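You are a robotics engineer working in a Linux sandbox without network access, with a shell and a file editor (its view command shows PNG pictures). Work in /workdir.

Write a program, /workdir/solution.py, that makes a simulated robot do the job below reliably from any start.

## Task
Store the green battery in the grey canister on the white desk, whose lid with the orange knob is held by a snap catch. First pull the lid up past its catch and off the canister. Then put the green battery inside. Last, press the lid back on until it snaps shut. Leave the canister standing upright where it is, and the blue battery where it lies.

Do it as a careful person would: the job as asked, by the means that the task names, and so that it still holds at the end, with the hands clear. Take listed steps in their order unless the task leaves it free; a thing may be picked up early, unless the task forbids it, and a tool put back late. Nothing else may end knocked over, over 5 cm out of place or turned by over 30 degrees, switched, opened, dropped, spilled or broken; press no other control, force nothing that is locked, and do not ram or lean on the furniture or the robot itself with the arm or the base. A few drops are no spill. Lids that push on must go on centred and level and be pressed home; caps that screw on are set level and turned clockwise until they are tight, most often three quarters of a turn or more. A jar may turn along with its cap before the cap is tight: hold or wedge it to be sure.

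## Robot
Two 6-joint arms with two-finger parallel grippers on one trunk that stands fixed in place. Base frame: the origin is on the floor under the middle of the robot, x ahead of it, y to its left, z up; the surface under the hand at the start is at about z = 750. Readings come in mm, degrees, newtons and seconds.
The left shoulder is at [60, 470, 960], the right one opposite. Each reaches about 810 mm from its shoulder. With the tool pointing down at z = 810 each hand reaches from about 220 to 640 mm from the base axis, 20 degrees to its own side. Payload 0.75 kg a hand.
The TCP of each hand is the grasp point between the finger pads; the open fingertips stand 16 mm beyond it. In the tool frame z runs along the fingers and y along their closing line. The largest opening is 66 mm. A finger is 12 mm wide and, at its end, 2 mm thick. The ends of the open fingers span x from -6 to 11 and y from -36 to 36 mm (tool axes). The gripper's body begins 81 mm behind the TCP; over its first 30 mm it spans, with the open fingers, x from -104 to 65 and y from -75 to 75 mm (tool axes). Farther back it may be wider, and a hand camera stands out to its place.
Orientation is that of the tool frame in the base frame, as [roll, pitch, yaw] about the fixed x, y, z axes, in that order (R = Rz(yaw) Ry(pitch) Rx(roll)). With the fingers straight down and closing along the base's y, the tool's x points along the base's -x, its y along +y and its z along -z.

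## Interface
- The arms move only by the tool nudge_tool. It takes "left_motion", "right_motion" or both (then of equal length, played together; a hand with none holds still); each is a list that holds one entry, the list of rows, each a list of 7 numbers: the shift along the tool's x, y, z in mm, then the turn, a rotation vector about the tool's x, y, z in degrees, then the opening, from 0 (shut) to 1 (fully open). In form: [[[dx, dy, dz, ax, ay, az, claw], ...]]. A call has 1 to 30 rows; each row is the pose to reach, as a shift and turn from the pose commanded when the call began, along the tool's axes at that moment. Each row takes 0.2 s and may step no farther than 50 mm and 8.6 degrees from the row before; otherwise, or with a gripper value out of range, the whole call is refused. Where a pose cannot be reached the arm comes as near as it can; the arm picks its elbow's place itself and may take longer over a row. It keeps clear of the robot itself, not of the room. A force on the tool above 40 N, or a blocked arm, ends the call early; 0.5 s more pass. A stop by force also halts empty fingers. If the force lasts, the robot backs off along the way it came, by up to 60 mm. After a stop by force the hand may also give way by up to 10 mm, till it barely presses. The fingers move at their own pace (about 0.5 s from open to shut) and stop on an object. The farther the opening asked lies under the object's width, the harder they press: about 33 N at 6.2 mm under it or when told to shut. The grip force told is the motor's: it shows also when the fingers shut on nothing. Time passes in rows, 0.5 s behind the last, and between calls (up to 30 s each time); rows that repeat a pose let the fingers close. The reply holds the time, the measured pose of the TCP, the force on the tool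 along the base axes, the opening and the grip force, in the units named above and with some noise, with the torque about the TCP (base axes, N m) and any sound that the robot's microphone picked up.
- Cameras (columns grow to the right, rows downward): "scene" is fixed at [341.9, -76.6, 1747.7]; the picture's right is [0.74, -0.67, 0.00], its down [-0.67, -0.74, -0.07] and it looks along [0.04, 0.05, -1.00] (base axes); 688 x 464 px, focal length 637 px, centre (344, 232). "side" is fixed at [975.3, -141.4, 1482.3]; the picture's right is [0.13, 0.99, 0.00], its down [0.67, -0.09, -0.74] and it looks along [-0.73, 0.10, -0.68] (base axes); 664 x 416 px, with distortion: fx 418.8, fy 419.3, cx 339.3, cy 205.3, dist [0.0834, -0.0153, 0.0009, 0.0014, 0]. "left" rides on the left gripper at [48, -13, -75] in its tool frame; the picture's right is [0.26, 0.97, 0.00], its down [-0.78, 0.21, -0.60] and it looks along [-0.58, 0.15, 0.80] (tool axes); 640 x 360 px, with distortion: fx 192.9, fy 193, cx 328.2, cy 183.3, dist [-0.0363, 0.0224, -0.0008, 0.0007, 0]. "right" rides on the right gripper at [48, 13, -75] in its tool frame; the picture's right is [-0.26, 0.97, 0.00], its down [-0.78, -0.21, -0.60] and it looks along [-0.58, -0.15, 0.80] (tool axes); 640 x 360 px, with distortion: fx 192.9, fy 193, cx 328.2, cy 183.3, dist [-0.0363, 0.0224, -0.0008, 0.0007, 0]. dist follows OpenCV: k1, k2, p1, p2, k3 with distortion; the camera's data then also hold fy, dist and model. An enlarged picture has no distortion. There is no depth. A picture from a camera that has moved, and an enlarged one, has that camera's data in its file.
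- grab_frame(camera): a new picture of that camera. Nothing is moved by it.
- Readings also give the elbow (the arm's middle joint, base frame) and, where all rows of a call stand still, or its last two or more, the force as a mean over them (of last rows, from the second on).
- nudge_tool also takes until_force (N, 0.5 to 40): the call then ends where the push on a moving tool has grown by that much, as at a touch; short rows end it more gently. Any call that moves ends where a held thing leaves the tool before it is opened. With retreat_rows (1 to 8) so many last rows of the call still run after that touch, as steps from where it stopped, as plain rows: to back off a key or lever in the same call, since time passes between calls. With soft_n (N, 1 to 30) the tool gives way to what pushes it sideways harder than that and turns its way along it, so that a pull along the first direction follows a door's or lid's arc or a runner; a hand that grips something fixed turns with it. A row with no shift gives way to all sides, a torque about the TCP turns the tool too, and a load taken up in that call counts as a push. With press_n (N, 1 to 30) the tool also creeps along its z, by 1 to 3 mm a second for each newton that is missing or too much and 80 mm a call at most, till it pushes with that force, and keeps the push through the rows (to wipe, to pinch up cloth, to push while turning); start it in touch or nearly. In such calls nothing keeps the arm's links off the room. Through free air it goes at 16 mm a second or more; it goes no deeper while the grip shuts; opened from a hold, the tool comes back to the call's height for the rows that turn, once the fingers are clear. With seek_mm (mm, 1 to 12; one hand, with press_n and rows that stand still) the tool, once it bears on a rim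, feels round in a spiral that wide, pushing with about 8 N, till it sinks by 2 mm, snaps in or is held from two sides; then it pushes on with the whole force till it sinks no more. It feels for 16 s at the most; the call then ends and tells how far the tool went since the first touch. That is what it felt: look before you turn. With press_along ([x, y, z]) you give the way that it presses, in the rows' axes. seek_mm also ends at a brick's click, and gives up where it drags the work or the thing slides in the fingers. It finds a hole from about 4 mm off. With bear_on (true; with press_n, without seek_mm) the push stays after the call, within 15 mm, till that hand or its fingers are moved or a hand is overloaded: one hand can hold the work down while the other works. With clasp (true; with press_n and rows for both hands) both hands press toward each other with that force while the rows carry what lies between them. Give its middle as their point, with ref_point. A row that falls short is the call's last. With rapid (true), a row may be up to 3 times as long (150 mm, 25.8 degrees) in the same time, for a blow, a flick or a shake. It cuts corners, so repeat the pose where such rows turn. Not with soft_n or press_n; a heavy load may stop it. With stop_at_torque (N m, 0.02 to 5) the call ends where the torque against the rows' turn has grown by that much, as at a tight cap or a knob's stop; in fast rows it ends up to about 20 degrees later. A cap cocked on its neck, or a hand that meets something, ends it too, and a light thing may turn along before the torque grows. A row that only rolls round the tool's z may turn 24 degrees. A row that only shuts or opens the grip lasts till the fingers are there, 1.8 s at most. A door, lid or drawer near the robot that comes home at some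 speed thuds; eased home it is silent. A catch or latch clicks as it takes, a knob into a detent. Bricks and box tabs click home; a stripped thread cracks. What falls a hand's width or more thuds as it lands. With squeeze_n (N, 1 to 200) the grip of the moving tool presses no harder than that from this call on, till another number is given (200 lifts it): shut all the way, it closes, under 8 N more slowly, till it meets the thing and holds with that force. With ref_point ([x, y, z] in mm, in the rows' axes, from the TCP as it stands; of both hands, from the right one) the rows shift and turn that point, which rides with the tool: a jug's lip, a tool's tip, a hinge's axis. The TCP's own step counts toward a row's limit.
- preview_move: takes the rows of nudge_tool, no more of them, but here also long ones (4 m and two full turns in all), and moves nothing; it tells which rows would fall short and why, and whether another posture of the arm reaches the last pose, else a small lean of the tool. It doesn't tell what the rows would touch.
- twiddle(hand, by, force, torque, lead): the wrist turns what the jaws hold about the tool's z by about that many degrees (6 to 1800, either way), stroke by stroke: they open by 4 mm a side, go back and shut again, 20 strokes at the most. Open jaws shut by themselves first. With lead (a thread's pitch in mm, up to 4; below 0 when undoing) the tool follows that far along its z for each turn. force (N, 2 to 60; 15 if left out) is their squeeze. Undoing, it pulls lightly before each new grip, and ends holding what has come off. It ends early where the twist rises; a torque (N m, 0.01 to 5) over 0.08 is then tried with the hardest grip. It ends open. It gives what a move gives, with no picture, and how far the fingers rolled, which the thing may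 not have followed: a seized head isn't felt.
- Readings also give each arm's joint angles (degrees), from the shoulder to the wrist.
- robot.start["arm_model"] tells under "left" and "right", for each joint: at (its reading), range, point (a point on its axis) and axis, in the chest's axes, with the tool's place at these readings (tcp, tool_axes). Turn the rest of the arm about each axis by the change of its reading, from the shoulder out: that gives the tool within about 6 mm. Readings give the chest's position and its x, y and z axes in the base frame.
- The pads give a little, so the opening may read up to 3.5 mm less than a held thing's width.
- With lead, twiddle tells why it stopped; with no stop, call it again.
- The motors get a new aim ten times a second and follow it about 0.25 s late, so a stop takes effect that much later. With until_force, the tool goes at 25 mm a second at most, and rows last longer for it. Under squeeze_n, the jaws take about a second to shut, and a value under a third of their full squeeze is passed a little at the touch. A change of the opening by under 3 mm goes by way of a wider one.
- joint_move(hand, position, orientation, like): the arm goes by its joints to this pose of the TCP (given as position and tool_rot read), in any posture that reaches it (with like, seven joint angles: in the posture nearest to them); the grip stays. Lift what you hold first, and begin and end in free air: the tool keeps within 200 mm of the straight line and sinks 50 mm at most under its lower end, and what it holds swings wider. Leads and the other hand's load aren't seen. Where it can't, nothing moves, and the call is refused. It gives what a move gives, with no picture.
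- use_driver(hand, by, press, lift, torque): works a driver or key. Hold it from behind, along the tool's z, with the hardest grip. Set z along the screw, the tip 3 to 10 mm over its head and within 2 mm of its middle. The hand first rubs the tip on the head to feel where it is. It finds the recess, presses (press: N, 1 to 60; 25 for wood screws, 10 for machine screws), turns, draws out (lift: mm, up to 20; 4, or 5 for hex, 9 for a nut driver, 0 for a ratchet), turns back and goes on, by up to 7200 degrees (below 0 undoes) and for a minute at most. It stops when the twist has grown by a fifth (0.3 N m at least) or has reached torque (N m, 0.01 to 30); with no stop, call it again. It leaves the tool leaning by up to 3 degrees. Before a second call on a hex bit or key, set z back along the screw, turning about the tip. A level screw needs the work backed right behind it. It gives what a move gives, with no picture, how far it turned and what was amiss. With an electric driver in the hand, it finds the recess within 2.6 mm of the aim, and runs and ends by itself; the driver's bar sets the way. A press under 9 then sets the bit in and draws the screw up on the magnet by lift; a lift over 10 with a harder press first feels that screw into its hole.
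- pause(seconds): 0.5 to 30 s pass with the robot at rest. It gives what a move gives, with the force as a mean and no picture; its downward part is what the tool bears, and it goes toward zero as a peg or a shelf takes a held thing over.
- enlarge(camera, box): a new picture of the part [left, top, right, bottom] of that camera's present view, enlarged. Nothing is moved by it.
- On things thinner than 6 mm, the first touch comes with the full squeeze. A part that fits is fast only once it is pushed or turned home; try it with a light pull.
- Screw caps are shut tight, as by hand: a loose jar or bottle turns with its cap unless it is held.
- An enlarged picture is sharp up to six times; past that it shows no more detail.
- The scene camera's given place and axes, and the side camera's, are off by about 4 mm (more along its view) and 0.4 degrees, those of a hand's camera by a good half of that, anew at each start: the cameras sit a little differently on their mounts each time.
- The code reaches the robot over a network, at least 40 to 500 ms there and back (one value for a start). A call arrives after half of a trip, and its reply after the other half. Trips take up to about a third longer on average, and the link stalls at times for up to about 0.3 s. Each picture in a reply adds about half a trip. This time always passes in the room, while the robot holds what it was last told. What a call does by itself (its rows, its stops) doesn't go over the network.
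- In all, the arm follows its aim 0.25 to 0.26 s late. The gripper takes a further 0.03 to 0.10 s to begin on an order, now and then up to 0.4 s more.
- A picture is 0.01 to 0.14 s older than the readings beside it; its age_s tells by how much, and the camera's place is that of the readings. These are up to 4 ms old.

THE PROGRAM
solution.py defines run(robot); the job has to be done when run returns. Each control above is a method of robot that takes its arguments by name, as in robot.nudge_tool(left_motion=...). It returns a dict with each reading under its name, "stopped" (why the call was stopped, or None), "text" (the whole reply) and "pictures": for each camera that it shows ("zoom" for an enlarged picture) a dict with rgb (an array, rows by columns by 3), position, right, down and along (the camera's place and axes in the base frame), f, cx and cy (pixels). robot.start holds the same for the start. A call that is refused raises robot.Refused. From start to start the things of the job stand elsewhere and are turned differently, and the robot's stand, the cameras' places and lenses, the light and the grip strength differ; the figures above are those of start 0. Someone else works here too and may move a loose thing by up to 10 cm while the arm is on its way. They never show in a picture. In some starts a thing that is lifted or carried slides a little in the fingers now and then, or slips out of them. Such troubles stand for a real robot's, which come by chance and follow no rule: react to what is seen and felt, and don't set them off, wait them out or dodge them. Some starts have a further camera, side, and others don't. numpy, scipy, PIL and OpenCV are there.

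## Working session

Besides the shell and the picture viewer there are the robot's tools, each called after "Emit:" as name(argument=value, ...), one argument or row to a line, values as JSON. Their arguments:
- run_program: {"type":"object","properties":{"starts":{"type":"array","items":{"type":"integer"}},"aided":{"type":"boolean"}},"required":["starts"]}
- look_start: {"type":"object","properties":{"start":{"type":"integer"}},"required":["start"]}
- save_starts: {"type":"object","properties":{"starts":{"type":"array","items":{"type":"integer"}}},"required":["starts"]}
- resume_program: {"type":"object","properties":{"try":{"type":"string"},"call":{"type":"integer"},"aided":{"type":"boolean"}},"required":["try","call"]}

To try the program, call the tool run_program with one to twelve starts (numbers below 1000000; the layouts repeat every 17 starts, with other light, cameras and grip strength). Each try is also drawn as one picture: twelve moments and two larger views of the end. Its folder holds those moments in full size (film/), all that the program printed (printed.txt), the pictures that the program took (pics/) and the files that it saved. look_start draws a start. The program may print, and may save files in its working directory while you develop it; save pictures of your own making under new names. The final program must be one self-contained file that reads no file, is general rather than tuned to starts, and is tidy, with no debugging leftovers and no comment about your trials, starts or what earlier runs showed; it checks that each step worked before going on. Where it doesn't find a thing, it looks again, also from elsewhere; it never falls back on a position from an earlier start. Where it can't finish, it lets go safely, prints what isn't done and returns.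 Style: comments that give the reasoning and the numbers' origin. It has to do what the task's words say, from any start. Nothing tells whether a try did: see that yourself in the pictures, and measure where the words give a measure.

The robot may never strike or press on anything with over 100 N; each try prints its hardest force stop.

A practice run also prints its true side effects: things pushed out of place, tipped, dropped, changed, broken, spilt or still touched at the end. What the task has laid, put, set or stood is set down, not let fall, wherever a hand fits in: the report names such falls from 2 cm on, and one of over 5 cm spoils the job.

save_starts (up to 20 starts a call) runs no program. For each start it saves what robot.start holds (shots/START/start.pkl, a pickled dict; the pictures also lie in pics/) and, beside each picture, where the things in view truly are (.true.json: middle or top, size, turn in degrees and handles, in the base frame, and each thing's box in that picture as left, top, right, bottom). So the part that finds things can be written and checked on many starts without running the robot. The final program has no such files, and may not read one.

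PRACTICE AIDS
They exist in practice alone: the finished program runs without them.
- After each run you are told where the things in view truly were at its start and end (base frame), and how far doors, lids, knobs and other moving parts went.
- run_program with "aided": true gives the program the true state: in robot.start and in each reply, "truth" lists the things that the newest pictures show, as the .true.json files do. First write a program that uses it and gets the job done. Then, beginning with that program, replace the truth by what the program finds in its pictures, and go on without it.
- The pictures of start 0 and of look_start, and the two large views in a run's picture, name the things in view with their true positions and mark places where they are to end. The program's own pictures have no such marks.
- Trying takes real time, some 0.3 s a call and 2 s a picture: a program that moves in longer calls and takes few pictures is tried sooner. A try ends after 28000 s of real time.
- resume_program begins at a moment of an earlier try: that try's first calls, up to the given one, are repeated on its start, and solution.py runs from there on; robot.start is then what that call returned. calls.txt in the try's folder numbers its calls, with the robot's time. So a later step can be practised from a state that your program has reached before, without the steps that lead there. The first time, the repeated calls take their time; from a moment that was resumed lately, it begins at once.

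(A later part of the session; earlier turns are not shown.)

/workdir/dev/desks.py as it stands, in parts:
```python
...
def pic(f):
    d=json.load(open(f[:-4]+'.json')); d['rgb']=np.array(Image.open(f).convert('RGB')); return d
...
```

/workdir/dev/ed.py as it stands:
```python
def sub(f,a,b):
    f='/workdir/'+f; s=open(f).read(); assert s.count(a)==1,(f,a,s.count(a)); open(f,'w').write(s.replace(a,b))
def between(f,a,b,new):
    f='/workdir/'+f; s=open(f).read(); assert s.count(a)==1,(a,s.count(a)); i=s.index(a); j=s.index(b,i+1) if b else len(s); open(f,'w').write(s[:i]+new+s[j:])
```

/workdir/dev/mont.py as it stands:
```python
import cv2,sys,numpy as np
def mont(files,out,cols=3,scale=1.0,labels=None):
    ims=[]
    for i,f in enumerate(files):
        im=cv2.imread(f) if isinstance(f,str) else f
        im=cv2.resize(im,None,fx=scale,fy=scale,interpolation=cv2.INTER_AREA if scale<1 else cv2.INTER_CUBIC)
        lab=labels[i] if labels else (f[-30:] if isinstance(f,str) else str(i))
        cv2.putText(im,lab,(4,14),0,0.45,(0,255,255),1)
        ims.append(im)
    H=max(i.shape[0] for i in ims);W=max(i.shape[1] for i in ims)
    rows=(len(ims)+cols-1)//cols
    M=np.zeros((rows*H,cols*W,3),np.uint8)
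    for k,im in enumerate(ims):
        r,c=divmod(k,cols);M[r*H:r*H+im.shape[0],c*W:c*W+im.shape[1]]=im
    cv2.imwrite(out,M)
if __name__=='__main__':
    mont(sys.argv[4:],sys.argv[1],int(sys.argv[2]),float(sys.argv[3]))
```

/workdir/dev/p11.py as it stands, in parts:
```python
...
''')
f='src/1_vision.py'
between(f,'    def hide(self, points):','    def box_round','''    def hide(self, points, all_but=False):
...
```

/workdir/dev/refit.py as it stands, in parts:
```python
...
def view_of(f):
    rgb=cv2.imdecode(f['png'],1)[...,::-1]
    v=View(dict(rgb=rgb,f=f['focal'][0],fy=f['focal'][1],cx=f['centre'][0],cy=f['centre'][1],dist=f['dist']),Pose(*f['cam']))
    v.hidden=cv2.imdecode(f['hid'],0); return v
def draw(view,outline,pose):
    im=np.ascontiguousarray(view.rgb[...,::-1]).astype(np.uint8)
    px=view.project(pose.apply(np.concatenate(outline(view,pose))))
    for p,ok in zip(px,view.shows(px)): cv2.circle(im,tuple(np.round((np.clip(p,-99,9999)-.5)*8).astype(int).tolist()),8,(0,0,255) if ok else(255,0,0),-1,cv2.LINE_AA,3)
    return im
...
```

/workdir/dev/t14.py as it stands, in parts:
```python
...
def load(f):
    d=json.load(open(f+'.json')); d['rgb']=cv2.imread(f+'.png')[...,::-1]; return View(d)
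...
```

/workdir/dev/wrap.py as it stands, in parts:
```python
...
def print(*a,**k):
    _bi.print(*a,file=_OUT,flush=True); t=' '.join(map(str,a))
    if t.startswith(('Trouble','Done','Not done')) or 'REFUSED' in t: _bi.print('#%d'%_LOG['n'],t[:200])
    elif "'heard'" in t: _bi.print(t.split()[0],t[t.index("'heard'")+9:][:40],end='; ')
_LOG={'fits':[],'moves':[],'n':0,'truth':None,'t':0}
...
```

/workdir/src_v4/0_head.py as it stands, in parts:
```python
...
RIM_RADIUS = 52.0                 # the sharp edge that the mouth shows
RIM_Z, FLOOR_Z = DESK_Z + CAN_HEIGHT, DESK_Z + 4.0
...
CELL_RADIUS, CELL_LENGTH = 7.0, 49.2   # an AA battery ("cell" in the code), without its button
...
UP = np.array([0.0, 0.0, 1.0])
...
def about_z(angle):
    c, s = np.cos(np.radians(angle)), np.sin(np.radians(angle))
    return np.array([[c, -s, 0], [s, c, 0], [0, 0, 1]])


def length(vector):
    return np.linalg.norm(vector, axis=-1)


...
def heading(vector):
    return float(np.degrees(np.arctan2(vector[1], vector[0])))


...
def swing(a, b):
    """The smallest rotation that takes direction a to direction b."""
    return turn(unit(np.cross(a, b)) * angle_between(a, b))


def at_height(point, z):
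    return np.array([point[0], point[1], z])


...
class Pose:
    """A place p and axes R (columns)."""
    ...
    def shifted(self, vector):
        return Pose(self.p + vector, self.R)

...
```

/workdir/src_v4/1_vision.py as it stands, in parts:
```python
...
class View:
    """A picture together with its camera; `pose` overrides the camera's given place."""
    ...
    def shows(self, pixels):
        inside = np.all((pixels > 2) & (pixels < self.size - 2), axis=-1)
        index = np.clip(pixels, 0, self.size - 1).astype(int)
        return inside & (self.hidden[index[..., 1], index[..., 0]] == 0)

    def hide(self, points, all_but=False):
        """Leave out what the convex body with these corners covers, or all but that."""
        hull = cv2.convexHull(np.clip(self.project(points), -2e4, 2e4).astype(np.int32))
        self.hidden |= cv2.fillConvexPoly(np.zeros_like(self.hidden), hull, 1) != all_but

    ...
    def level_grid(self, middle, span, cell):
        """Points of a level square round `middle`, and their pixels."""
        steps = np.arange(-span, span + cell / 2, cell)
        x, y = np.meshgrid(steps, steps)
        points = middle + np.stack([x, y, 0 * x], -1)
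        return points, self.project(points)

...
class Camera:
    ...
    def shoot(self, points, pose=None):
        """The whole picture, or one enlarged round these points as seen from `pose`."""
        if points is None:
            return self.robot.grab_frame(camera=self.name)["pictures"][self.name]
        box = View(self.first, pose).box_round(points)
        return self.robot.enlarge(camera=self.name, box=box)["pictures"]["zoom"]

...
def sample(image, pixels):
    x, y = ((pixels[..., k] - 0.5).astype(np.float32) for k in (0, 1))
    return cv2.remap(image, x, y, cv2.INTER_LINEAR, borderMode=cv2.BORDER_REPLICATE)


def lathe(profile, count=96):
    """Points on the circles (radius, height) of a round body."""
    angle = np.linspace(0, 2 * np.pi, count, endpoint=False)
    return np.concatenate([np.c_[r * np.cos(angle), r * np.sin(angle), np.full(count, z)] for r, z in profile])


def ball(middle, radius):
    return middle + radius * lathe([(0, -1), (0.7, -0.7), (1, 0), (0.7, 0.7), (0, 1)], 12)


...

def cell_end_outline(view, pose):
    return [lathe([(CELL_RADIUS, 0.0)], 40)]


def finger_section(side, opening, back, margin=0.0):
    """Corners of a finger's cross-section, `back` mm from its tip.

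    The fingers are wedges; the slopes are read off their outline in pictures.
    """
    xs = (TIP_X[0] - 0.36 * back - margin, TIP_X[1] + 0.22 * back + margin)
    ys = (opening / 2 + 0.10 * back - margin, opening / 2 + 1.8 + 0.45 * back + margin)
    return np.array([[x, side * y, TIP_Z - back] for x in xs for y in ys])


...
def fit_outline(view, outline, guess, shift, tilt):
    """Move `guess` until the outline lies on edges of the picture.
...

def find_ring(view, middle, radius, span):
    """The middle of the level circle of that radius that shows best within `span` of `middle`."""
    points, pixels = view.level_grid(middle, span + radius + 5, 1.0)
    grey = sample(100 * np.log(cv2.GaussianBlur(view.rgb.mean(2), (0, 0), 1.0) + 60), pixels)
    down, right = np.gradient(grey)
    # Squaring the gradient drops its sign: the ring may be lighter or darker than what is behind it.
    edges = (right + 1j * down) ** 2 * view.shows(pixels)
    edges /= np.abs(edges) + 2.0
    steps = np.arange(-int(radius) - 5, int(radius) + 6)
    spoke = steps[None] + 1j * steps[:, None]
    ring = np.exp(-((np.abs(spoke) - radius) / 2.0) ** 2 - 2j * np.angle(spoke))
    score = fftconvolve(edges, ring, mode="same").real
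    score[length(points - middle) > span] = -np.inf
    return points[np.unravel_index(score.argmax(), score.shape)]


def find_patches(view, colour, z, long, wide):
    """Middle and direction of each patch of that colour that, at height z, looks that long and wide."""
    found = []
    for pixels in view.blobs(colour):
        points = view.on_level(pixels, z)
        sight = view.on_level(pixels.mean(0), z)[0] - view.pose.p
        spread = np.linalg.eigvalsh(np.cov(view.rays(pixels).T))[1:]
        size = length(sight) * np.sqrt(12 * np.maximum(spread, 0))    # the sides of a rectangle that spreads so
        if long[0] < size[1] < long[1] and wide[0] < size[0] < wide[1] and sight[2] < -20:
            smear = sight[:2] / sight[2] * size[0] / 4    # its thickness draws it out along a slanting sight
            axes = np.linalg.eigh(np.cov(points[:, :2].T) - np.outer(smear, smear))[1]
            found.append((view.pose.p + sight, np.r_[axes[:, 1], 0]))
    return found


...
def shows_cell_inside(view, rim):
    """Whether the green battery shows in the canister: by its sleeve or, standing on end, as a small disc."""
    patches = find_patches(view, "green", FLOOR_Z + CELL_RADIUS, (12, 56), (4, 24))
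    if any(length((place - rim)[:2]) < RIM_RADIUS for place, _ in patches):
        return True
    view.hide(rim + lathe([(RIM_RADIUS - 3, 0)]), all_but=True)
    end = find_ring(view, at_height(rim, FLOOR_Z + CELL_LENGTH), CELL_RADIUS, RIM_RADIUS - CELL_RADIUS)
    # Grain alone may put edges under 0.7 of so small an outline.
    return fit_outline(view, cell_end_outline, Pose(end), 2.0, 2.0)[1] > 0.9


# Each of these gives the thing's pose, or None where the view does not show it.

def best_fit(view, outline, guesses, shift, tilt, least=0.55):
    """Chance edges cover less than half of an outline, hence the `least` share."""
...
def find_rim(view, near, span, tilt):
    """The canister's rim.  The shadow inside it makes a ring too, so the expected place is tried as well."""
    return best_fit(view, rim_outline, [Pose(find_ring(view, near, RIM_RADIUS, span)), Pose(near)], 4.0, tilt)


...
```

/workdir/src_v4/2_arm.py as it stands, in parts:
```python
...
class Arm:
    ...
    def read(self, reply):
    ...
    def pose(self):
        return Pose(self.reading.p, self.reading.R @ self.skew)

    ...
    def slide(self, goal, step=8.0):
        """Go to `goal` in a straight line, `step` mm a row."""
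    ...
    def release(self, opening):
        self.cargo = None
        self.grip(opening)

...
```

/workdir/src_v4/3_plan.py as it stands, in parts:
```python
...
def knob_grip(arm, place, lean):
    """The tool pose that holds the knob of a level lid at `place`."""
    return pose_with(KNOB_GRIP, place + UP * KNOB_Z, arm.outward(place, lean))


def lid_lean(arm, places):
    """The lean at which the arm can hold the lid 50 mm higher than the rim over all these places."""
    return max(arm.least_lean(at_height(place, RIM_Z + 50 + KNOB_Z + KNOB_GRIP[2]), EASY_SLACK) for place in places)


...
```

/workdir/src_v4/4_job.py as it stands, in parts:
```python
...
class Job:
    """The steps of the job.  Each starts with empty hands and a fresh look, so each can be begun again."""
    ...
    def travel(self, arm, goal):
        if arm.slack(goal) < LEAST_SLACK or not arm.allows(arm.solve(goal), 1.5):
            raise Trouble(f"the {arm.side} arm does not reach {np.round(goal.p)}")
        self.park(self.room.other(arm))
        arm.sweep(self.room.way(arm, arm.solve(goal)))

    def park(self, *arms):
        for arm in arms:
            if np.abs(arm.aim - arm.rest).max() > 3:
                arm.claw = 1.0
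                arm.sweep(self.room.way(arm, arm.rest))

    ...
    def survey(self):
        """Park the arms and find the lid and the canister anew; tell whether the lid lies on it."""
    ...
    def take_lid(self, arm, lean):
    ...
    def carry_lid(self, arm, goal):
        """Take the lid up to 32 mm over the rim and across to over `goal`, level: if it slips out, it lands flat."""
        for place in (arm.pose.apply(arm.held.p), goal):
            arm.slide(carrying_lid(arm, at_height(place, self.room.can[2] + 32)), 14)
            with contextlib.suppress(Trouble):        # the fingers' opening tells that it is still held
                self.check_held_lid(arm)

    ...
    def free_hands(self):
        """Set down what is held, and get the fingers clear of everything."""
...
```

View /tmp/m.png

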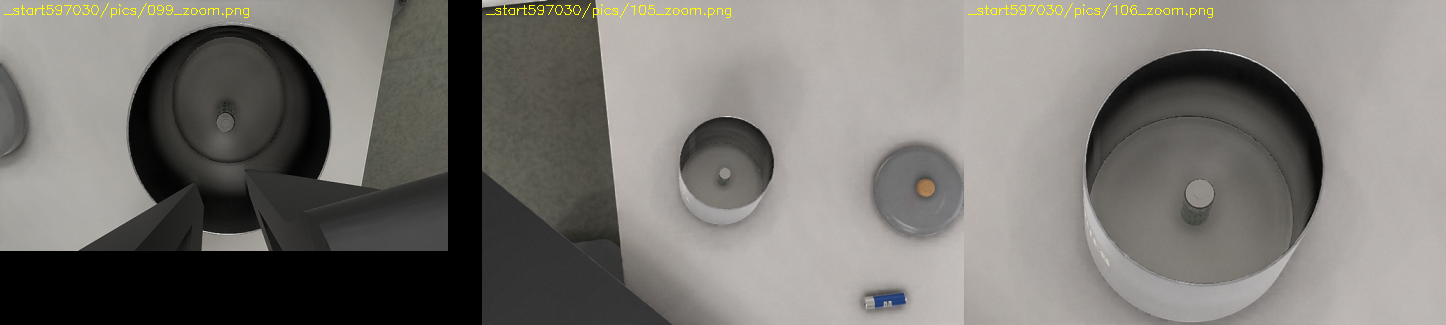

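```bash
cd /workdir; cp solution.py /workdir/dev/final_v4.py; cat dev/wrap.py; echo ----; cat dev/x_drop.py; echo ----; cat dev/x_slip2.py; echo ---; cat dev/refit.py | head -20; cat dev/tr.sh; ls runs/043_start300107; grep -h -i "stopped\|left the\|no longer" runs/043_start300107/*.txt | cut -c1-260 | grep -v None | head -5
```

```text
# ======== development wrapper
import pickle as _pk, os as _os
np.set_printoptions(suppress=True,precision=1,linewidth=170)
import builtins as _bi
_OUT=open('trace.txt','w')
def print(*a,**k):
    _bi.print(*a,file=_OUT,flush=True); t=' '.join(map(str,a))
    if t.startswith(('Trouble','Done','Not done')) or 'REFUSED' in t: _bi.print('#%d'%_LOG['n'],t[:200])
    elif "'heard'" in t: _bi.print(t.split()[0],t[t.index("'heard'")+9:][:40],end='; ')
_LOG={'fits':[],'moves':[],'n':0,'truth':None,'t':0}
class _Spy:
    def __init__(s,r): s._r=r; s.start=r.start; s.Refused=r.Refused; _LOG['truth']=r.start.get('truth')
    def __getattr__(s,name):
        def call(**kw):
            _LOG['n']+=1
            try: r=getattr(s._r,name)(**kw)
            except s.Refused as e:
                print('#%d REFUSED'%_LOG['n'],name,e); raise
            if r.get('truth') and r.get('pictures'): _LOG['truth']=r['truth']
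            _LOG['t']=r.get('time',_LOG['t'])
            odd={k:v for k,v in r.items() if v and not k.startswith(('left_','right_','chest')) and 'joints allow' not in k and k not in('text','pictures','time','truth','taken','stops so far') and not k.startswith('stopped in')}
            if odd: print('#%d'%_LOG['n'],name,odd)
            return r
        return call
def _truth():
    return ' | '.join('%s %s t%s y%s'%(o['name'][:3],[int(v) for v in o['centre']],o['tilt'],int(o['yaw'])) for o in (_LOG['truth'] or []) if o['name'][:3] in('can','lid','aa ') and not(o['name'][:2]=='aa' and o['yaw']==-45))
_fit=fit_outline
def fit_outline(view,outline,guess,shift,tilt):
    pose,share=_fit(view,outline,guess,shift,tilt)
    tr=_truth(); print('#%d t%.0f fit %s p'%(_LOG['n'],_LOG['t'],outline.__name__[:-8]),pose.p,'d',pose.p-guess.p,'axis',np.degrees(pose.axis),'share %.2f'%share,tr if tr!=_LOG.get('tr') else ''); _LOG['tr']=tr
    im=np.ascontiguousarray(view.rgb[...,::-1]).astype(np.uint8)
    _LOG['fits'].append(dict(n=_LOG['n'],name=outline.__name__,png=cv2.imencode('.png',im)[1],hid=cv2.imencode('.png',view.hidden)[1],cam=(view.pose.p,view.pose.R),focal=view.focal,centre=view.centre,dist=view.dist,guess=(guess.p,guess.R),pose=(pose.p,pose.R),shift=shift,tilt=tilt,share=share,truth=_LOG['truth']))
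    px=view.project(pose.apply(np.concatenate(outline(view,pose))))
    for p,ok in zip(px,view.shows(px)): cv2.circle(im,tuple(np.round((np.clip(p,-99,9999)-.5)*8).astype(int).tolist()),8,(0,0,255) if ok else(255,0,0),-1,cv2.LINE_AA,3)
    cv2.imwrite('fit_%03d_%02d_%s.jpg'%(_LOG['n'],len(_LOG['fits']),outline.__name__[:3]),im)
    return pose,share
_send=Arm.send
def _send2(s,commands,*a,**k):
    try: return _send(s,commands,*a,**k)
    finally:
        qc=min(s.postures(s.command),key=lambda q:length(q-s.joints))
        _LOG['moves'].append(dict(n=_LOG['n'],t=_LOG['t'],side=s.side,qc=qc,qm=s.joints,aim=s.aim,lead=s.lead.copy(),trim=s.trim.copy(),F=s.force,w=s.opening,p=s.reading.p,pa=s.links(s.aim)[2].p,rows=len(commands)))
Arm.send=_send2
_settle=Arm.settle
def _settle2(s,goal,point,*a,**k):
    n=_LOG['n']; e0=s.pose.apply(point)-goal.apply(point); ok=_settle(s,goal,point,*a,**k)
    print('#%d settle'%_LOG['n'],ok,'rounds',_LOG['n']-n,e0,'->',s.pose.apply(point)-goal.apply(point),turn_vector(s.pose.R@goal.R.T),'q',s.joints.round())
    return ok
Arm.settle=_settle2
_touch=Arm.touch_down
def _touch2(s,goal,*a):
    _touch(s,goal,*a); print('#%d touch'%_LOG['n'],s.pose.p-goal.p,'F',s.force,'lag,Fz',[((m['p']-m['pa'])[2].round(1).item(),m['F'][2].item()) for m in _LOG['moves'][-5:]])
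Arm.touch_down=_touch2
_grip=Arm.grip
def _grip2(s,*a,**k):
    _grip(s,*a,**k); print('#%d grip'%_LOG['n'],s.side,a,'->',s.opening)
Arm.grip=_grip2
def _trace(cls,name,show=None):
    fn=getattr(cls,name)
    def w(s,*a,**k):
        if not show: print('#%d t%.0f >> %s'%(_LOG['n'],_LOG['t'],name),*[getattr(x,'side',x) for x in a if isinstance(x,(Arm,str,np.ndarray))])
        r=fn(s,*a,**k)
        if show: print('#%d t%.0f << %s'%(_LOG['n'],_LOG['t'],name),*show(s,r))
        return r
    setattr(cls,name,w)
for _n in 'take_lid_off store_cell put_lid_on take_lid lay_lid_aside lay_cell_down lower_cell_in free_hands'.split(): _trace(Job,_n)
_trace(Job,'choose_grip',lambda s,g:(g.arm.side,round(g.yaw),g.lean,'fall',np.round(s.room.fall(g)),'slant',g.slant,s.room.green.p,g.arm.solve(g.at(s.room.green.p)).round()))
_trace(CellGrip,'depth_of',lambda s,r:(round(r,1),))
_trace(Job,'seat_lid',lambda s,r:(r,s.room.can))
_trace(Job,'press_lid',lambda s,r:(r,))
_trace(Job,'cell_inside',lambda s,r:(r,))
_trace(Arm,'level',lambda s,r:(r.p,'skew',turn_vector(s.skew)))
_trace(Arm,'set_down',lambda s,r:(r.p,))
_desk=Desk.__init__
def _desk2(s,v,h,places):
    _desk(s,v,h,places); px=v.project(s.points)
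    im=np.where(v.shows(px)[...,None],sample(v.rgb,px),0.8*sample(h.rgb,h.project(s.points)))[...,::-1].astype(np.uint8).copy(); im[s.room>0,0]//=2
    cv2.imwrite('desk.png',im[::-1])
Desk.__init__=_desk2
_trace(Room,'lid_spot',lambda s,r:(r[0].side,r[1],lid_lean(r[0],[s.can,r[1]])) if r else (None,))
_run=run
def run(robot):
    try: _run(_Spy(robot))
    finally: _pk.dump(_LOG,open('log.pkl','wb'))
----


_lower=Job.lower_cell_in
_drops=[2]
def _lower2(s,arm):
    if _drops[0]:
        _drops[0]-=1
        rng=np.random.default_rng(int(abs(s.room.can[0])*1000)+_drops[0])
        way=about_z(heading(s.room.desk.places[1]-s.room.can)+rng.uniform(-30,30))[:,0]
        s.travel(arm,plunge(arm,s.room.can+way*rng.uniform(72,100),-50))
        arm.release(30); s.robot.pause(seconds=1.5)
        raise Trouble('test drop')
    _lower(s,arm)
Job.lower_cell_in=_lower2
Job.put_lid_on=lambda s:None
----


def run(robot):
    side=min(('left','right'),key=lambda s:robot.start[s+'_grip_width'])
    k=[0]
    def pics(r):
        z=robot.enlarge(camera=side,box=[250,100,410,190]); cv2.imwrite('p_%02d.png'%k[0],z['pictures']['zoom']['rgb'][...,::-1]); k[0]+=1
        b=[o for o in z['truth'] if o['name'][:2]=='aa' and o['yaw']!=-45]
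        _bi.print(k[0]-1,r['time'],r[side+'_position'],r[side+'_grip_width'],r[side+'_finger_force'],b and (b[0]['centre'],b[0]['tilt']),(r.get('stopped') or '')[:40])
    pics(robot.start)
    pics(robot.pause(seconds=3))
    R=Rotation.from_euler('xyz',robot.start[side+'_tool_rot'],degrees=True).as_matrix()
    for n in range(10):
        r=robot.nudge_tool(**{side+'_motion':[[[*(R.T@UP*7).tolist(),0,0,0,0]]]}); pics(r)
        if r['stopped']: break
---
"""helpers to replay logged fits"""
import pickle,glob,numpy as np
exec(''.join(open(f).read() for f in sorted(glob.glob('/workdir/src/[0-9]*.py'))))
np.set_printoptions(suppress=True,precision=1,linewidth=170)
import sys; sys.path.insert(0,'/workdir/dev')
from mont import mont
def view_of(f):
    rgb=cv2.imdecode(f['png'],1)[...,::-1]
    v=View(dict(rgb=rgb,f=f['focal'][0],fy=f['focal'][1],cx=f['centre'][0],cy=f['centre'][1],dist=f['dist']),Pose(*f['cam']))
    v.hidden=cv2.imdecode(f['hid'],0); return v
def draw(view,outline,pose):
    im=np.ascontiguousarray(view.rgb[...,::-1]).astype(np.uint8)
    px=view.project(pose.apply(np.concatenate(outline(view,pose))))
    for p,ok in zip(px,view.shows(px)): cv2.circle(im,tuple(np.round((np.clip(p,-99,9999)-.5)*8).astype(int).tolist()),8,(0,0,255) if ok else(255,0,0),-1,cv2.LINE_AA,3)
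    return im
def fits(pattern,name):
    for d in sorted(glob.glob('/workdir/runs/'+pattern)):
        try: L=pickle.load(open(d+'/log.pkl','rb'))
        except Exception: continue
        if isinstance(L,dict):
#!/bin/bash
# condensed trace: run first last
awk -v a=$2 -v b=$3 '{n=substr($1,2)+0; if ($1 !~ /^#/) n=last; last=n; if (n>=a && n<=b) print}' /workdir/runs/$1/trace.txt | sed -E 's/ d \[[^]]*\]//' | grep -v "fit \(cell\|lid\|rim\|fingers\).*share [0-9.]* $" | sed -E 's/fit .*share [0-9.]*//; s/\| lid[^|]*//' | cut -c1-175
calls.txt
desk.png
film
film.png
fit_006_01_lid.jpg
fit_013_02_fin.jpg
fit_015_03_lid.jpg
fit_017_04_lid.jpg
fit_021_05_lid.jpg
fit_024_06_lid.jpg
fit_026_07_lid.jpg
fit_027_08_rim.jpg
fit_029_09_lid.jpg
fit_031_10_lid.jpg
fit_031_11_lid.jpg
fit_034_12_lid.jpg
fit_034_13_lid.jpg
fit_037_14_lid.jpg
fit_037_15_lid.jpg
fit_040_16_lid.jpg
fit_040_17_lid.jpg
fit_043_18_lid.jpg
fit_043_19_lid.jpg
fit_046_20_lid.jpg
fit_046_21_lid.jpg
fit_049_22_lid.jpg
fit_049_23_lid.jpg
fit_052_24_lid.jpg
fit_052_25_lid.jpg
fit_054_26_lid.jpg
fit_071_27_lid.jpg
fit_071_28_lid.jpg
fit_072_29_rim.jpg
fit_073_30_rim.jpg
fit_075_31_lid.jpg
fit_075_32_lid.jpg
fit_076_33_rim.jpg
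fit_077_34_rim.jpg
fit_081_35_cel.jpg
fit_081_36_cel.jpg
fit_081_37_cel.jpg
fit_081_38_cel.jpg
fit_081_39_cel.jpg
fit_081_40_cel.jpg
fit_081_41_cel.jpg
fit_083_42_cel.jpg
fit_083_43_cel.jpg
fit_083_44_cel.jpg
fit_083_45_cel.jpg
fit_083_46_cel.jpg
fit_083_47_cel.jpg
fit_083_48_cel.jpg
fit_094_49_cel.jpg
fit_094_50_cel.jpg
fit_096_51_rim.jpg
fit_097_52_rim.jpg
fit_098_53_rim.jpg
fit_100_54_rim.jpg
fit_102_55_rim.jpg
fit_113_56_lid.jpg
fit_113_57_lid.jpg
fit_114_58_rim.jpg
fit_115_59_rim.jpg
fit_117_60_rim.jpg
fit_118_61_rim.jpg
fit_119_62_rim.jpg
fit_121_63_rim.jpg
fit_123_64_fin.jpg
fit_125_65_lid.jpg
fit_127_66_lid.jpg
fit_133_67_lid.jpg
fit_133_68_lid.jpg
fit_140_69_lid.jpg
fit_140_70_lid.jpg
fit_141_71_rim.jpg
fit_142_72_rim.jpg
fit_144_73_rim.jpg
fit_145_74_rim.jpg
fit_146_75_rim.jpg
fit_148_76_rim.jpg
fit_150_77_fin.jpg
fit_152_78_lid.jpg
fit_154_79_lid.jpg
fit_157_80_lid.jpg
fit_160_81_lid.jpg
fit_162_82_lid.jpg
fit_163_83_rim.jpg
fit_165_84_lid.jpg
fit_173_85_lid.jpg
fit_180_86_lid.jpg
log.pkl
pics
printed.txt
solution.py
trace.txt
#134 nudge_tool {'stopped': 'stopped in row 8 (right hand): the held thing left the tool; the commanded pose is now the measured one'}
```

```bash
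cd /workdir; cat > dev/t31.py <<'EOF'
exec(open('dev/desks.py').read())
ims=[]
for f,can in (('runs/047_start597030/pics/099_zoom.png',(352,-73)),('runs/046_start549014/pics/133_zoom.png',(356,-108)),('runs/047_start597030/pics/106_zoom.png',(352,-73)),('runs/046_start549014/pics/140_zoom.png',(356,-108))):
    v=View(pic(f)); rim=find_rim(v,at_height(can,RIM_Z),40,6); rim=find_rim(v,rim.p,10,6) or rim
    back=swing(rim.axis,UP) if v.pose.p[2]<1400 else np.eye(3)
    v.pose=Pose(rim.p+back@(v.pose.p-rim.p),back@v.pose.R); rim=rim.p
    v.hide(rim + lathe([(RIM_RADIUS - 3, 0)]), all_but=True)
    end = find_ring(v, at_height(rim, FLOOR_Z + CELL_LENGTH), CELL_RADIUS, RIM_RADIUS - CELL_RADIUS)
    p,s=fit_outline(v, cell_end_outline, Pose(end), 2.0, 2.0)
    print(f,rim,end,p.p,s)
    ims+= [draw(v,cell_end_outline,Pose(end)),draw(v,cell_end_outline,p)]
ims=[cv2.resize(i,(640,360)) for i in ims[:4]]
cv2.imwrite('/tmp/m.png',np.vstack([np.hstack(ims[:2]),np.hstack(ims[2:4])]))
EOF
python3 dev/t31.py; grep -h "fit cell_end" runs/04[0-5]*/trace.txt runs/03[5-9]*/trace.txt | sed -E 's/.*share/share/' | cut -c1-150
```

```text
runs/047_start597030/pics/099_zoom.png [352.5 -69.9 882.1] [368.5 -61.9 803.2] [365.5 -60.4 802.5] 0.675
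runs/046_start549014/pics/133_zoom.png [ 354.6 -112.6  879.7] [ 339.6 -121.6  803.2] [ 340.  -121.1  801.5] 0.95
runs/047_start597030/pics/106_zoom.png [349.3 -73.5 870.1] [350.3 -74.5 803.2] [350.8 -74.4 802.5] 0.575
runs/046_start549014/pics/140_zoom.png [ 357.6 -101.3  880.3] [ 343.6 -110.3  803.2] [ 343.6 -110.1  801.9] 0.95
share 0.20 
share 0.65 
share 0.20 
share 0.62 
share 0.17 
share 0.62 
share 0.25 
share 0.65 
share 0.30 
share 0.53 
share 0.25 
share 0.47 
share 0.23 
share 0.53 
```

View /tmp/m.png

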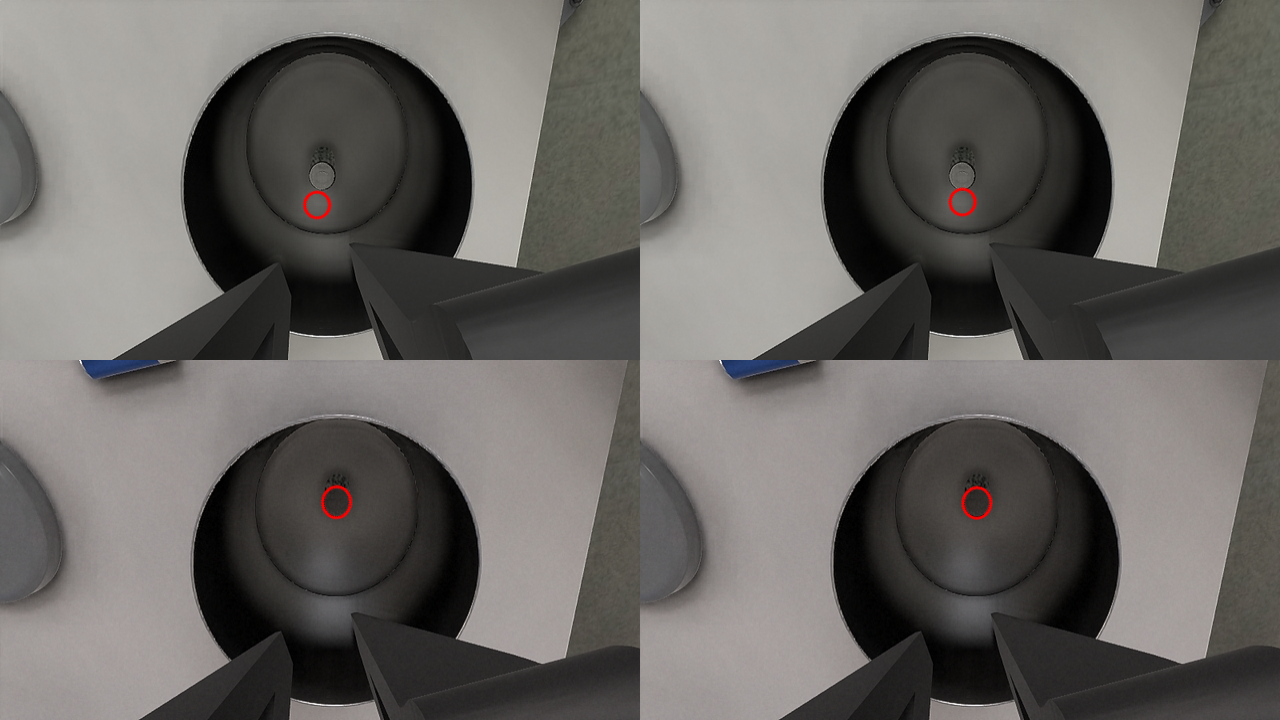

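```bash
cd /workdir; cat > dev/t32.py <<'EOF'
exec(open('dev/desks.py').read())
import re
S=[]
def levelled(f,can):
    v=View(pic(f)); rim=find_rim(v,at_height(can,RIM_Z),40,6); rim=find_rim(v,rim.p,10,6) or rim
    back=swing(rim.axis,UP) if v.pose.p[2]<1400 else np.eye(3)
    v.pose=Pose(rim.p+back@(v.pose.p-rim.p),back@v.pose.R); return v,(rim.p if v.pose.p[2]<1400 else at_height(rim.p,RIM_Z))
for f,can in (('runs/047_start597030/pics/099_zoom.png',(352,-73)),('runs/046_start549014/pics/133_zoom.png',(356,-108)),('runs/047_start597030/pics/106_zoom.png',(352,-73)),('runs/046_start549014/pics/140_zoom.png',(356,-108)),('runs/047_start597030/pics/119_zoom.png',(352,-73)),('runs/046_start549014/pics/153_zoom.png',(356,-108))):
    v,r=levelled(f,can); S.append((f,1,v,r))
for d in sorted(glob.glob('runs/0[234]*')):
    try: L=pickle.load(open(d+'/log.pkl','rb')); T=open(d+'/trace.txt').read()
    except Exception: continue
    a=[int(x) for x in re.findall(r'#(\d+) t\d+ >> lower_cell_in',T)]; b=[int(x) for x in re.findall(r'#(\d+) t\d+ >> put_lid_on',T)]; c=[int(x) for x in re.findall(r'#(\d+) t\d+ >> take_lid ',T)]; s=[int(x) for x in re.findall(r'#(\d+) t\d+ >> store_cell',T)]
    if not(a and b and s) or len(c)<2: continue
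    F={f['n']:f for f in sorted(L['fits'],key=lambda f:f['share']) if f['name']=='rim_outline' and f['share']>0.6}
    def big(f): return f['focal'][0]/length(f['cam'][0]-f['pose'][0])>2.0
    neg=[f for n,f in sorted(F.items()) if s[0]<n<=a[0]+6 and big(f)] if len(s)==1 and d>'runs/040' else []
    pos=[f for n,f in sorted(F.items()) if b[0]<n<=min([x for x in c if x>b[0]] or [0]) and big(f)]
    for lab,fs in ((0,neg[:1]+neg[-1:]),(1,pos)):
        for f in fs:
            v=view_of(f); r=f['pose'][0] if v.pose.p[2]<1400 else at_height(f['pose'][0],RIM_Z)
            if lab and any(length((p-r)[:2])<RIM_RADIUS for p,_ in find_patches(v,'green',FLOOR_Z+7,(12,56),(4,24))): continue
            S.append((d+'#%d'%f['n'],lab,v,r))
for s in S: s[2].rgb=s[2].rgb.astype(np.uint8)
pickle.dump([(a,b,{**v.__dict__,'pose':(v.pose.p,v.pose.R)},r) for a,b,v,r in S],open('/tmp/ends.pkl','wb'))
print(len(S),sum(s[1] for s in S))
P=[cv2.resize(s[2].rgb[...,::-1],(256,160)) for s in S if s[1]][:40]
P+=[P[0]*0]*(-len(P)%5)
cv2.imwrite('/tmp/m.png',np.vstack([np.hstack(P[i:i+5]) for i in range(0,len(P),5)]))
EOF
python3 dev/t32.py
```

```text
120 50
```

View /tmp/m.png

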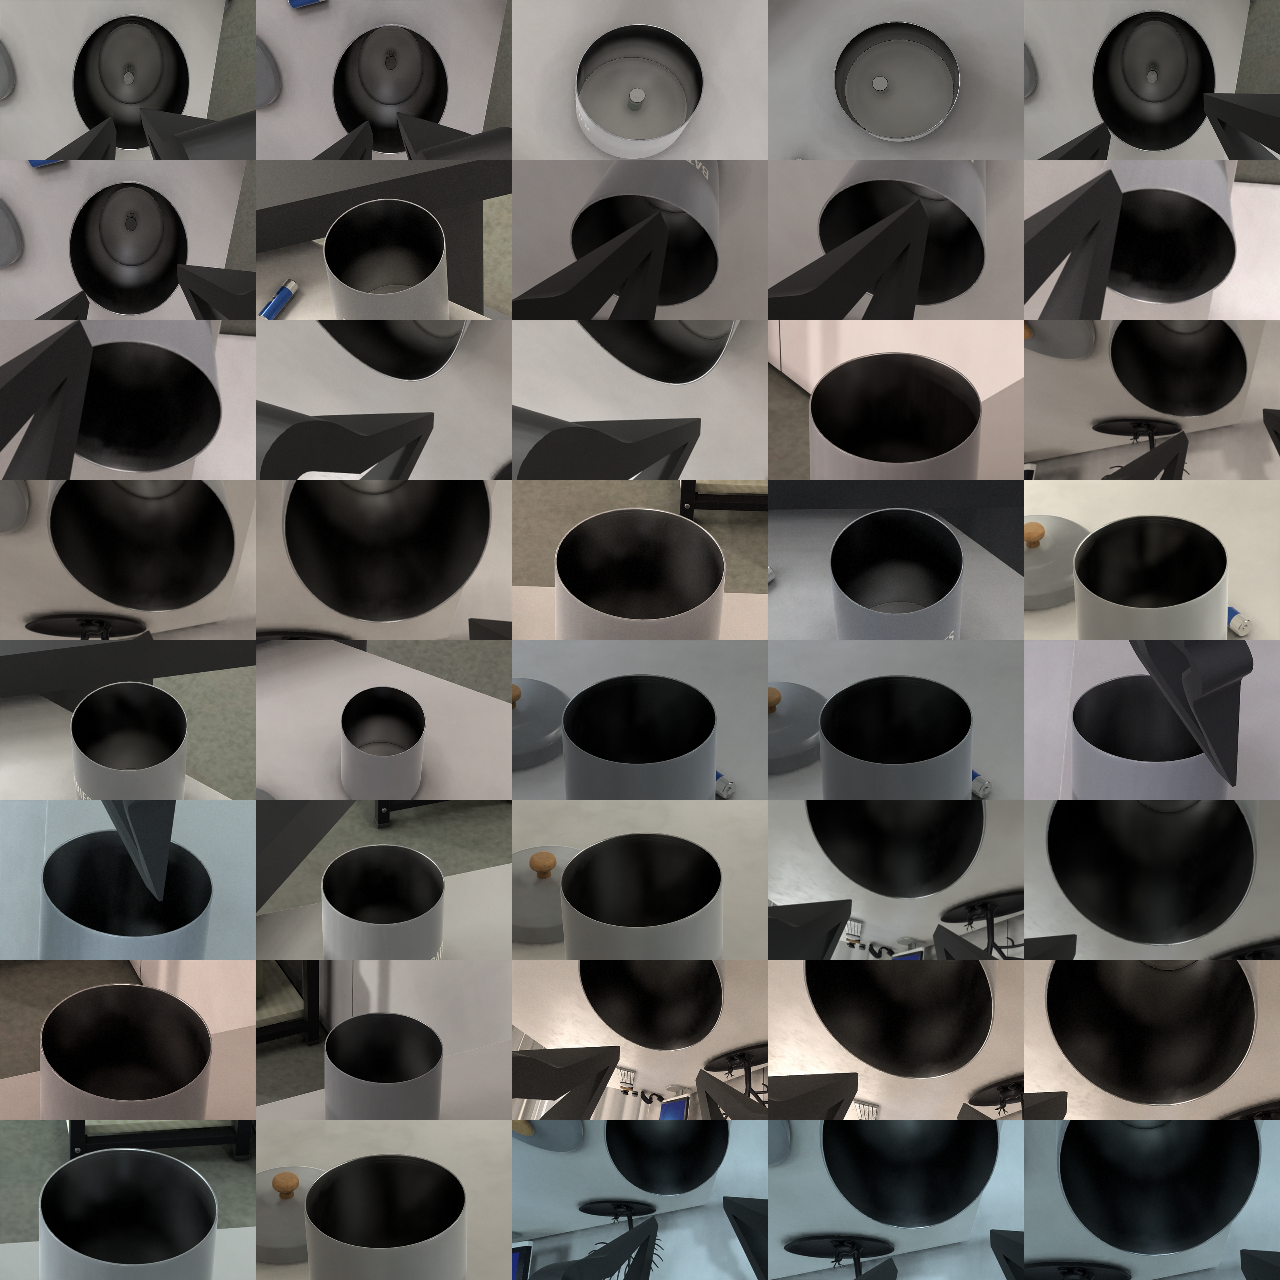

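```bash
cd /workdir; cat > dev/t33.py <<'EOF'
exec(open('dev/desks.py').read())
S=[]
for a,b,d,r in pickle.load(open('/tmp/ends.pkl','rb')):
    v=View.__new__(View); v.__dict__=d; v.pose=Pose(*d['pose']); v.rgb=v.rgb.astype(np.float32); v.hide(r + lathe([(RIM_RADIUS - 3, 0)]), all_but=True); S.append((a,b,v,r))
def ring2(view, middle, radius, span, cell):
    points, pixels = view.level_grid(middle, span + radius + 5, cell)
    grey = sample(100 * np.log(cv2.GaussianBlur(view.rgb.mean(2), (0, 0), 1.0) + 60), pixels)
    down, right = np.gradient(grey)
    edges = (right + 1j * down) ** 2 * view.shows(pixels)
    edges /= np.abs(edges) + 2.0
    radius/=cell
    steps = np.arange(-int(radius) - 5, int(radius) + 6)
    spoke = steps[None] + 1j * steps[:, None]
    ring = np.exp(-((np.abs(spoke) - radius) / 2.0) ** 2 - 2j * np.angle(spoke))
    score = fftconvolve(edges, ring, mode="same").real/np.abs(ring).sum()
    score[length(points - middle) > span] = -np.inf
    return points[np.unravel_index(score.argmax(), score.shape)],score.max()
np.set_printoptions(precision=2)
for rad,cell,shift in ((7,1,2),(7,.5,2),(6.6,.5,2),(6.6,.5,4),(6.3,.5,2),(6.6,.35,2)):
    o=[]
    for a,b,v,r in S:
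        end,sc=ring2(v,at_height(r,FLOOR_Z+CELL_LENGTH),rad,45,cell)
        o.append((fit_outline(v,lambda *x:[lathe([(rad,0.)],40)],Pose(end),shift,2.)[1],sc))
    o=np.array(o); print(rad,cell,shift,'pos',o[:6,0],o[:6,1],'\n   neg top',np.sort(o[6:,0])[-7:],np.sort(o[6:,1])[-7:],np.argsort(o[:,1])[-13:])
print([S[i][0] for i in np.argsort(o[:,1])[-13:]])
EOF
python3 dev/t33.py
```

```text
7 1 2 pos [0.68 0.95 0.57 0.95 0.4  0.9 ] [0.5  0.52 0.5  0.56 0.48 0.54] 
   neg top [0.6  0.6  0.61 0.64 0.64 0.68 0.69] [0.43 0.44 0.44 0.44 0.45 0.51 0.54] [105  15  28  47  44   4   0   2  76   1 101   5   3]
7 0.5 2 pos [1.   0.93 0.57 0.95 1.   0.9 ] [0.6  0.64 0.67 0.72 0.59 0.6 ] 
   neg top [0.6  0.6  0.61 0.64 0.67 0.68 0.69] [0.32 0.32 0.32 0.33 0.33 0.34 0.36] [63 81 16 42 44 15 68  4  5  0  1  2  3]
6.6 0.5 2 pos [1.   0.82 1.   1.   1.   0.78] [0.66 0.64 0.69 0.7  0.66 0.58] 
   neg top [0.64 0.65 0.65 0.65 0.67 0.7  0.79] [0.31 0.31 0.32 0.33 0.33 0.35 0.37] [42 44 81 63 16 15 68  5  1  0  4  2  3]
6.6 0.5 4 pos [1.   0.9  1.   1.   1.   0.82] [0.66 0.64 0.69 0.7  0.66 0.58] 
   neg top [0.62 0.62 0.65 0.68 0.7  0.7  0.75] [0.31 0.31 0.32 0.33 0.33 0.35 0.37] [42 44 81 63 16 15 68  5  1  0  4  2  3]
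6.3 0.5 2 pos [1.   0.57 0.5  0.42 1.   0.55] [0.67 0.6  0.64 0.63 0.66 0.56] 
   neg top [0.57 0.57 0.58 0.62 0.65 0.67 0.71] [0.31 0.32 0.32 0.33 0.34 0.36 0.37] [75 70 81 63 16 15 68  5  1  3  2  4  0]
6.6 0.35 2 pos [1.   0.85 1.   1.   1.   0.72] [0.73 0.66 0.75 0.76 0.74 0.6 ] 
   neg top [0.65 0.65 0.67 0.7  0.7  0.72 0.79] [0.27 0.27 0.27 0.28 0.28 0.29 0.31] [81 77 63 16 70 15 68  5  1  0  4  2  3]
['runs/044_start432178#112', 'runs/044_start418181#106', 'runs/043_start226021#93', 'runs/027_start6#89', 'runs/043_start300175#98', 'runs/027_start6#87', 'runs/043_start300107#121', 'runs/046_start549014/pics/153_zoom.png', 'runs/046_start549014/pics/133_zoom.png', 'runs/047_start597030/pics/099_zoom.png', 'runs/047_start597030/pics/119_zoom.png', 'runs/047_start597030/pics/106_zoom.png', 'runs/046_start549014/pics/140_zoom.png']
```

```bash
cd /workdir; cat > /tmp/e.py <<'EOF'
import sys; sys.path.insert(0,'dev')
from ed import *
between('src/1_vision.py','def cell_end_outline','def finger_section','')
between('src/1_vision.py','def find_ring','def find_patches','''def find_ring(view, middle, radius, span, cell=1.0):
    """The level circle of that radius, give or take two cells, that shows best within `span` of `middle`.

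    Returns its middle and how clearly it shows, from 0 to 1.
    """
    points, pixels = view.level_grid(middle, span + radius + 5, cell)
    grey = sample(100 * np.log(cv2.GaussianBlur(view.rgb.mean(2), (0, 0), 1.0) + 60), pixels)
    down, right = np.gradient(grey)
    # Squaring the gradient drops its sign: the ring may be lighter or darker than what is behind it.
    edges = (right + 1j * down) ** 2 * view.shows(pixels)
    edges /= np.abs(edges) + 2.0
    steps = np.arange(-int(radius / cell) - 5, int(radius / cell) + 6)
    spoke = steps[None] + 1j * steps[:, None]
    ring = np.exp(-((np.abs(spoke) - radius / cell) / 2.0) ** 2 - 2j * np.angle(spoke))
    score = fftconvolve(edges, ring / np.abs(ring).sum(), mode="same").real
    score[length(points - middle) > span] = -np.inf
    return points[np.unravel_index(score.argmax(), score.shape)], score.max()


''')
between('src/1_vision.py','    end = find_ring(view, at_height(rim','\n\n# Each of these gives','''    _, clarity = find_ring(view, at_height(rim, FLOOR_Z + CELL_LENGTH), CELL_RADIUS, RIM_RADIUS - CELL_RADIUS, 0.5)
    return clarity > 0.48                         # the disc gives about 0.6, grain and the floor's edge under 0.4
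''')
sub('src/1_vision.py','Pose(find_ring(view, near, RIM_RADIUS, span))','Pose(find_ring(view, near, RIM_RADIUS, span)[0])')
EOF
python3 /tmp/e.py
cat > dev/x_tumble.py <<'EOF'


def _lidtruth(s):
    r=s.robot.grab_frame(camera='scene'); return next((o for o in r['truth'] if o['name'][:3]=='lid'),None)
def _drop(s,arm,k):
    rng=np.random.default_rng(int(abs(s.room.can[0])*1000)+k)
    way=about_z(heading(s.spot-s.room.can)+rng.uniform(-20,20))[:,0]; off=rng.uniform(55,100)
    s.carry_lid(arm,s.room.can+way*off)
    arm.release(40); s.robot.pause(seconds=2); s.free_hands(); s.park(*s.arms)
    o=_lidtruth(s); _bi.print('#%d drop off %.0f'%(_LOG['n'],off),o and (o['centre'],o['tilt'],o['yaw']),end='; ')
    return o
def _off(s):
    _aside=Job.lay_lid_aside
    Job.lay_lid_aside=lambda s,arm:None
    _take_off(s); Job.lay_lid_aside=_aside
    arm=s.lid_arm
    for k in range(3):
        o=_drop(s,arm,k)
        if not o or o['tilt']>100 or 20<o['tilt']<35 and o['centre'][2]<790 or k==2: break
        s.survey(); s.take_lid(arm,lid_lean(arm,[s.room.can,s.room.lid.p])); arm.slide(arm.pose.shifted(UP*40),5)
    if o:
        c=np.array(o['centre'],float); P=[]
        for cam in s.cameras: P+=[cam.shoot(None),cam.shoot(ball(c,90))]
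        s.travel(arm,knob_grip(arm,c+UP*90,lid_lean(arm,[c]))); P+=[arm.camera.shoot(None),arm.camera.shoot(ball(c,90),arm.pose@arm.mount)]
        _pk.dump((o,s.room.can,P),open('dish.pkl','wb'))
_take_off=Job.take_lid_off
Job.take_lid_off=_off
Job.store_cell=Job.put_lid_on=lambda s:None
EOF
dev/build.sh dev/x_tumble.py
```

```text
1639 solution.py
```

Emit:
run_program(
  starts=[800003,800004,800005,800006,800007,800008],
  aided=true,
)

```text
start 800003: the program ran to its end; ended at 44 s after 35 calls; force stops 0; side effects: none; picture: runs/048_start800003/film.png
truly, at the start (base frame, mm): canister middle [433.0, -61.0, 817.0], turned -67.0 degrees; aa battery middle [592.0, -66.0, 757.0], turned -172.0 degrees; lid middle [433.0, -61.0, 893.0], turned -67.0 degrees; aa battery middle [259.0, -290.0, 757.0], turned -45.0 degrees
truly, at the end (base frame, mm): canister middle [432.0, -63.0, 817.0], turned -67.0 degrees; aa battery middle [592.0, -66.0, 757.0], turned -172.0 degrees; aa battery middle [259.0, -290.0, 757.0], turned -45.0 degrees
#21 'pop'}; #31 'thud'}; #35 drop off 80 None; #35 Done: the green battery is in the canister and the lid has snapped shut.

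start 800004: the program ran to its end; ended at 42 s after 35 calls; force stops 0; side effects: none; picture: runs/048_start800004/film.png
truly, at the start (base frame, mm): canister middle [294.0, -88.0, 817.0], turned 63.0 degrees; aa battery middle [521.0, 36.0, 757.0], turned -81.0 degrees; lid middle [294.0, -88.0, 893.0], turned 63.0 degrees; aa battery middle [231.0, -192.0, 757.0], turned -45.0 degrees
truly, at the end (base frame, mm): canister middle [292.0, -88.0, 817.0], turned 63.0 degrees; aa battery middle [521.0, 36.0, 757.0], turned -81.0 degrees; aa battery middle [231.0, -192.0, 757.0], turned -45.0 degrees
#21 'pop'}; #35 drop off 61 None; #35 Done: the green battery is in the canister and the lid has snapped shut.

start 800005: the program ran to its end; ended at 66 s after 43 calls; force stops 0; side effects: none; picture: runs/048_start800005/film.png
truly, at the start (base frame, mm): canister middle [296.0, -7.0, 817.0], turned -35.0 degrees; aa battery middle [587.0, -41.0, 757.0], turned 15.0 degrees; lid middle [296.0, -7.0, 893.0], turned -35.0 degrees; aa battery middle [246.0, -207.0, 757.0], turned -45.0 degrees
truly, at the end (base frame, mm): canister middle [294.0, -9.0, 817.0], turned -35.0 degrees; aa battery middle [587.0, -41.0, 757.0], turned 15.0 degrees; aa battery middle [246.0, -207.0, 757.0], turned -45.0 degrees; lid middle [387.0, -204.0, 773.0], turned 61.0 degrees
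#21 'pop'}; #31 'thud'}; #35 drop off 90 ([387.0, -204.0, 773.0], 149, 61.0); #43 Done: the green battery is in the canister and the lid has snapped shut.

start 800006: the program ran to its end; ended at 64 s after 46 calls; force stops 0; side effects: none; picture: runs/048_start800006/film.png
truly, at the start (base frame, mm): canister middle [236.0, 65.0, 817.0], turned -177.0 degrees; aa battery middle [308.0, 289.0, 757.0], turned 76.0 degrees; jewellery tree middle [466.0, 663.0, 873.0], turned -24.0 degrees
truly, at the end (base frame, mm): canister middle [235.0, 66.0, 817.0], turned -177.0 degrees; aa battery middle [308.0, 289.0, 757.0], turned 76.0 degrees; lid middle [424.0, 226.0, 772.0], turned 54.0 degrees
truly, parts that move: ctrl key slides from 0 (shut) to 2 (open) mm: -0 at the start, -0 to -0 on the way, -0 at the end; caps key slides from 0 (shut) to 2 (open) mm: -0 at the start, -0 to -0 on the way, -0 at the end; esc key slides from 0 (shut) to 2 (open) mm: -0 at the start, -0 to -0 on the way, -0 at the end
#24 'pop'}; #34 'thud'}; #38 drop off 69 ([424.0, 226.0, 772.0], 180, 54.0); #46 Done: the green battery is in the canister and the lid has snapped shut.

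start 800007: the program ran to its end; ended at 53 s after 42 calls; force stops 0; side effects: none; picture: runs/048_start800007/film.png
truly, at the start (base frame, mm): canister middle [383.0, -63.0, 817.0], turned 46.0 degrees; aa battery middle [562.0, 39.0, 757.0], turned -162.0 degrees; lid middle [383.0, -63.0, 893.0], turned 46.0 degrees; aa battery middle [337.0, -165.0, 757.0], turned -45.0 degrees
truly, at the end (base frame, mm): canister middle [382.0, -63.0, 817.0], turned 47.0 degrees; aa battery middle [562.0, 39.0, 757.0], turned -162.0 degrees; lid middle [344.0, -290.0, 772.0], turned -93.0 degrees; aa battery middle [337.0, -165.0, 757.0], turned -45.0 degrees
#20 'pop'}; #30 'thud'}; #34 drop off 92 ([344.0, -290.0, 772.0], 180, -93.0); #42 Done: the green battery is in the canister and the lid has snapped shut.

start 800008: the program ran to its end; ended at 52 s after 36 calls; force stops 0; side effects: none; picture: runs/048_start800008/film.png
truly, at the start (base frame, mm): canister middle [327.0, -132.0, 817.0], turned 21.0 degrees; aa battery middle [531.0, -57.0, 757.0], turned -14.0 degrees; lid middle [327.0, -132.0, 893.0], turned 21.0 degrees; aa battery middle [353.0, -313.0, 757.0], turned -45.0 degrees
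truly, at the end (base frame, mm): canister middle [327.0, -131.0, 817.0], turned 21.0 degrees; aa battery middle [531.0, -57.0, 757.0], turned -14.0 degrees; aa battery middle [353.0, -313.0, 757.0], turned -45.0 degrees
#22 'pop'}; #32 'thud'}; #36 drop off 83 None; #36 Done: the green battery is in the canister and the lid has snapped shut.
```

```bash
cd /workdir; f=""; for r in 800003 800004 800008; do f="$f $(ls runs/048_start$r/film/*.png | tail -3 | tr '\n' ' ')"; done; python3 dev/mont.py /tmp/m.png 3 0.6 $f
```

```text
(no output)
```

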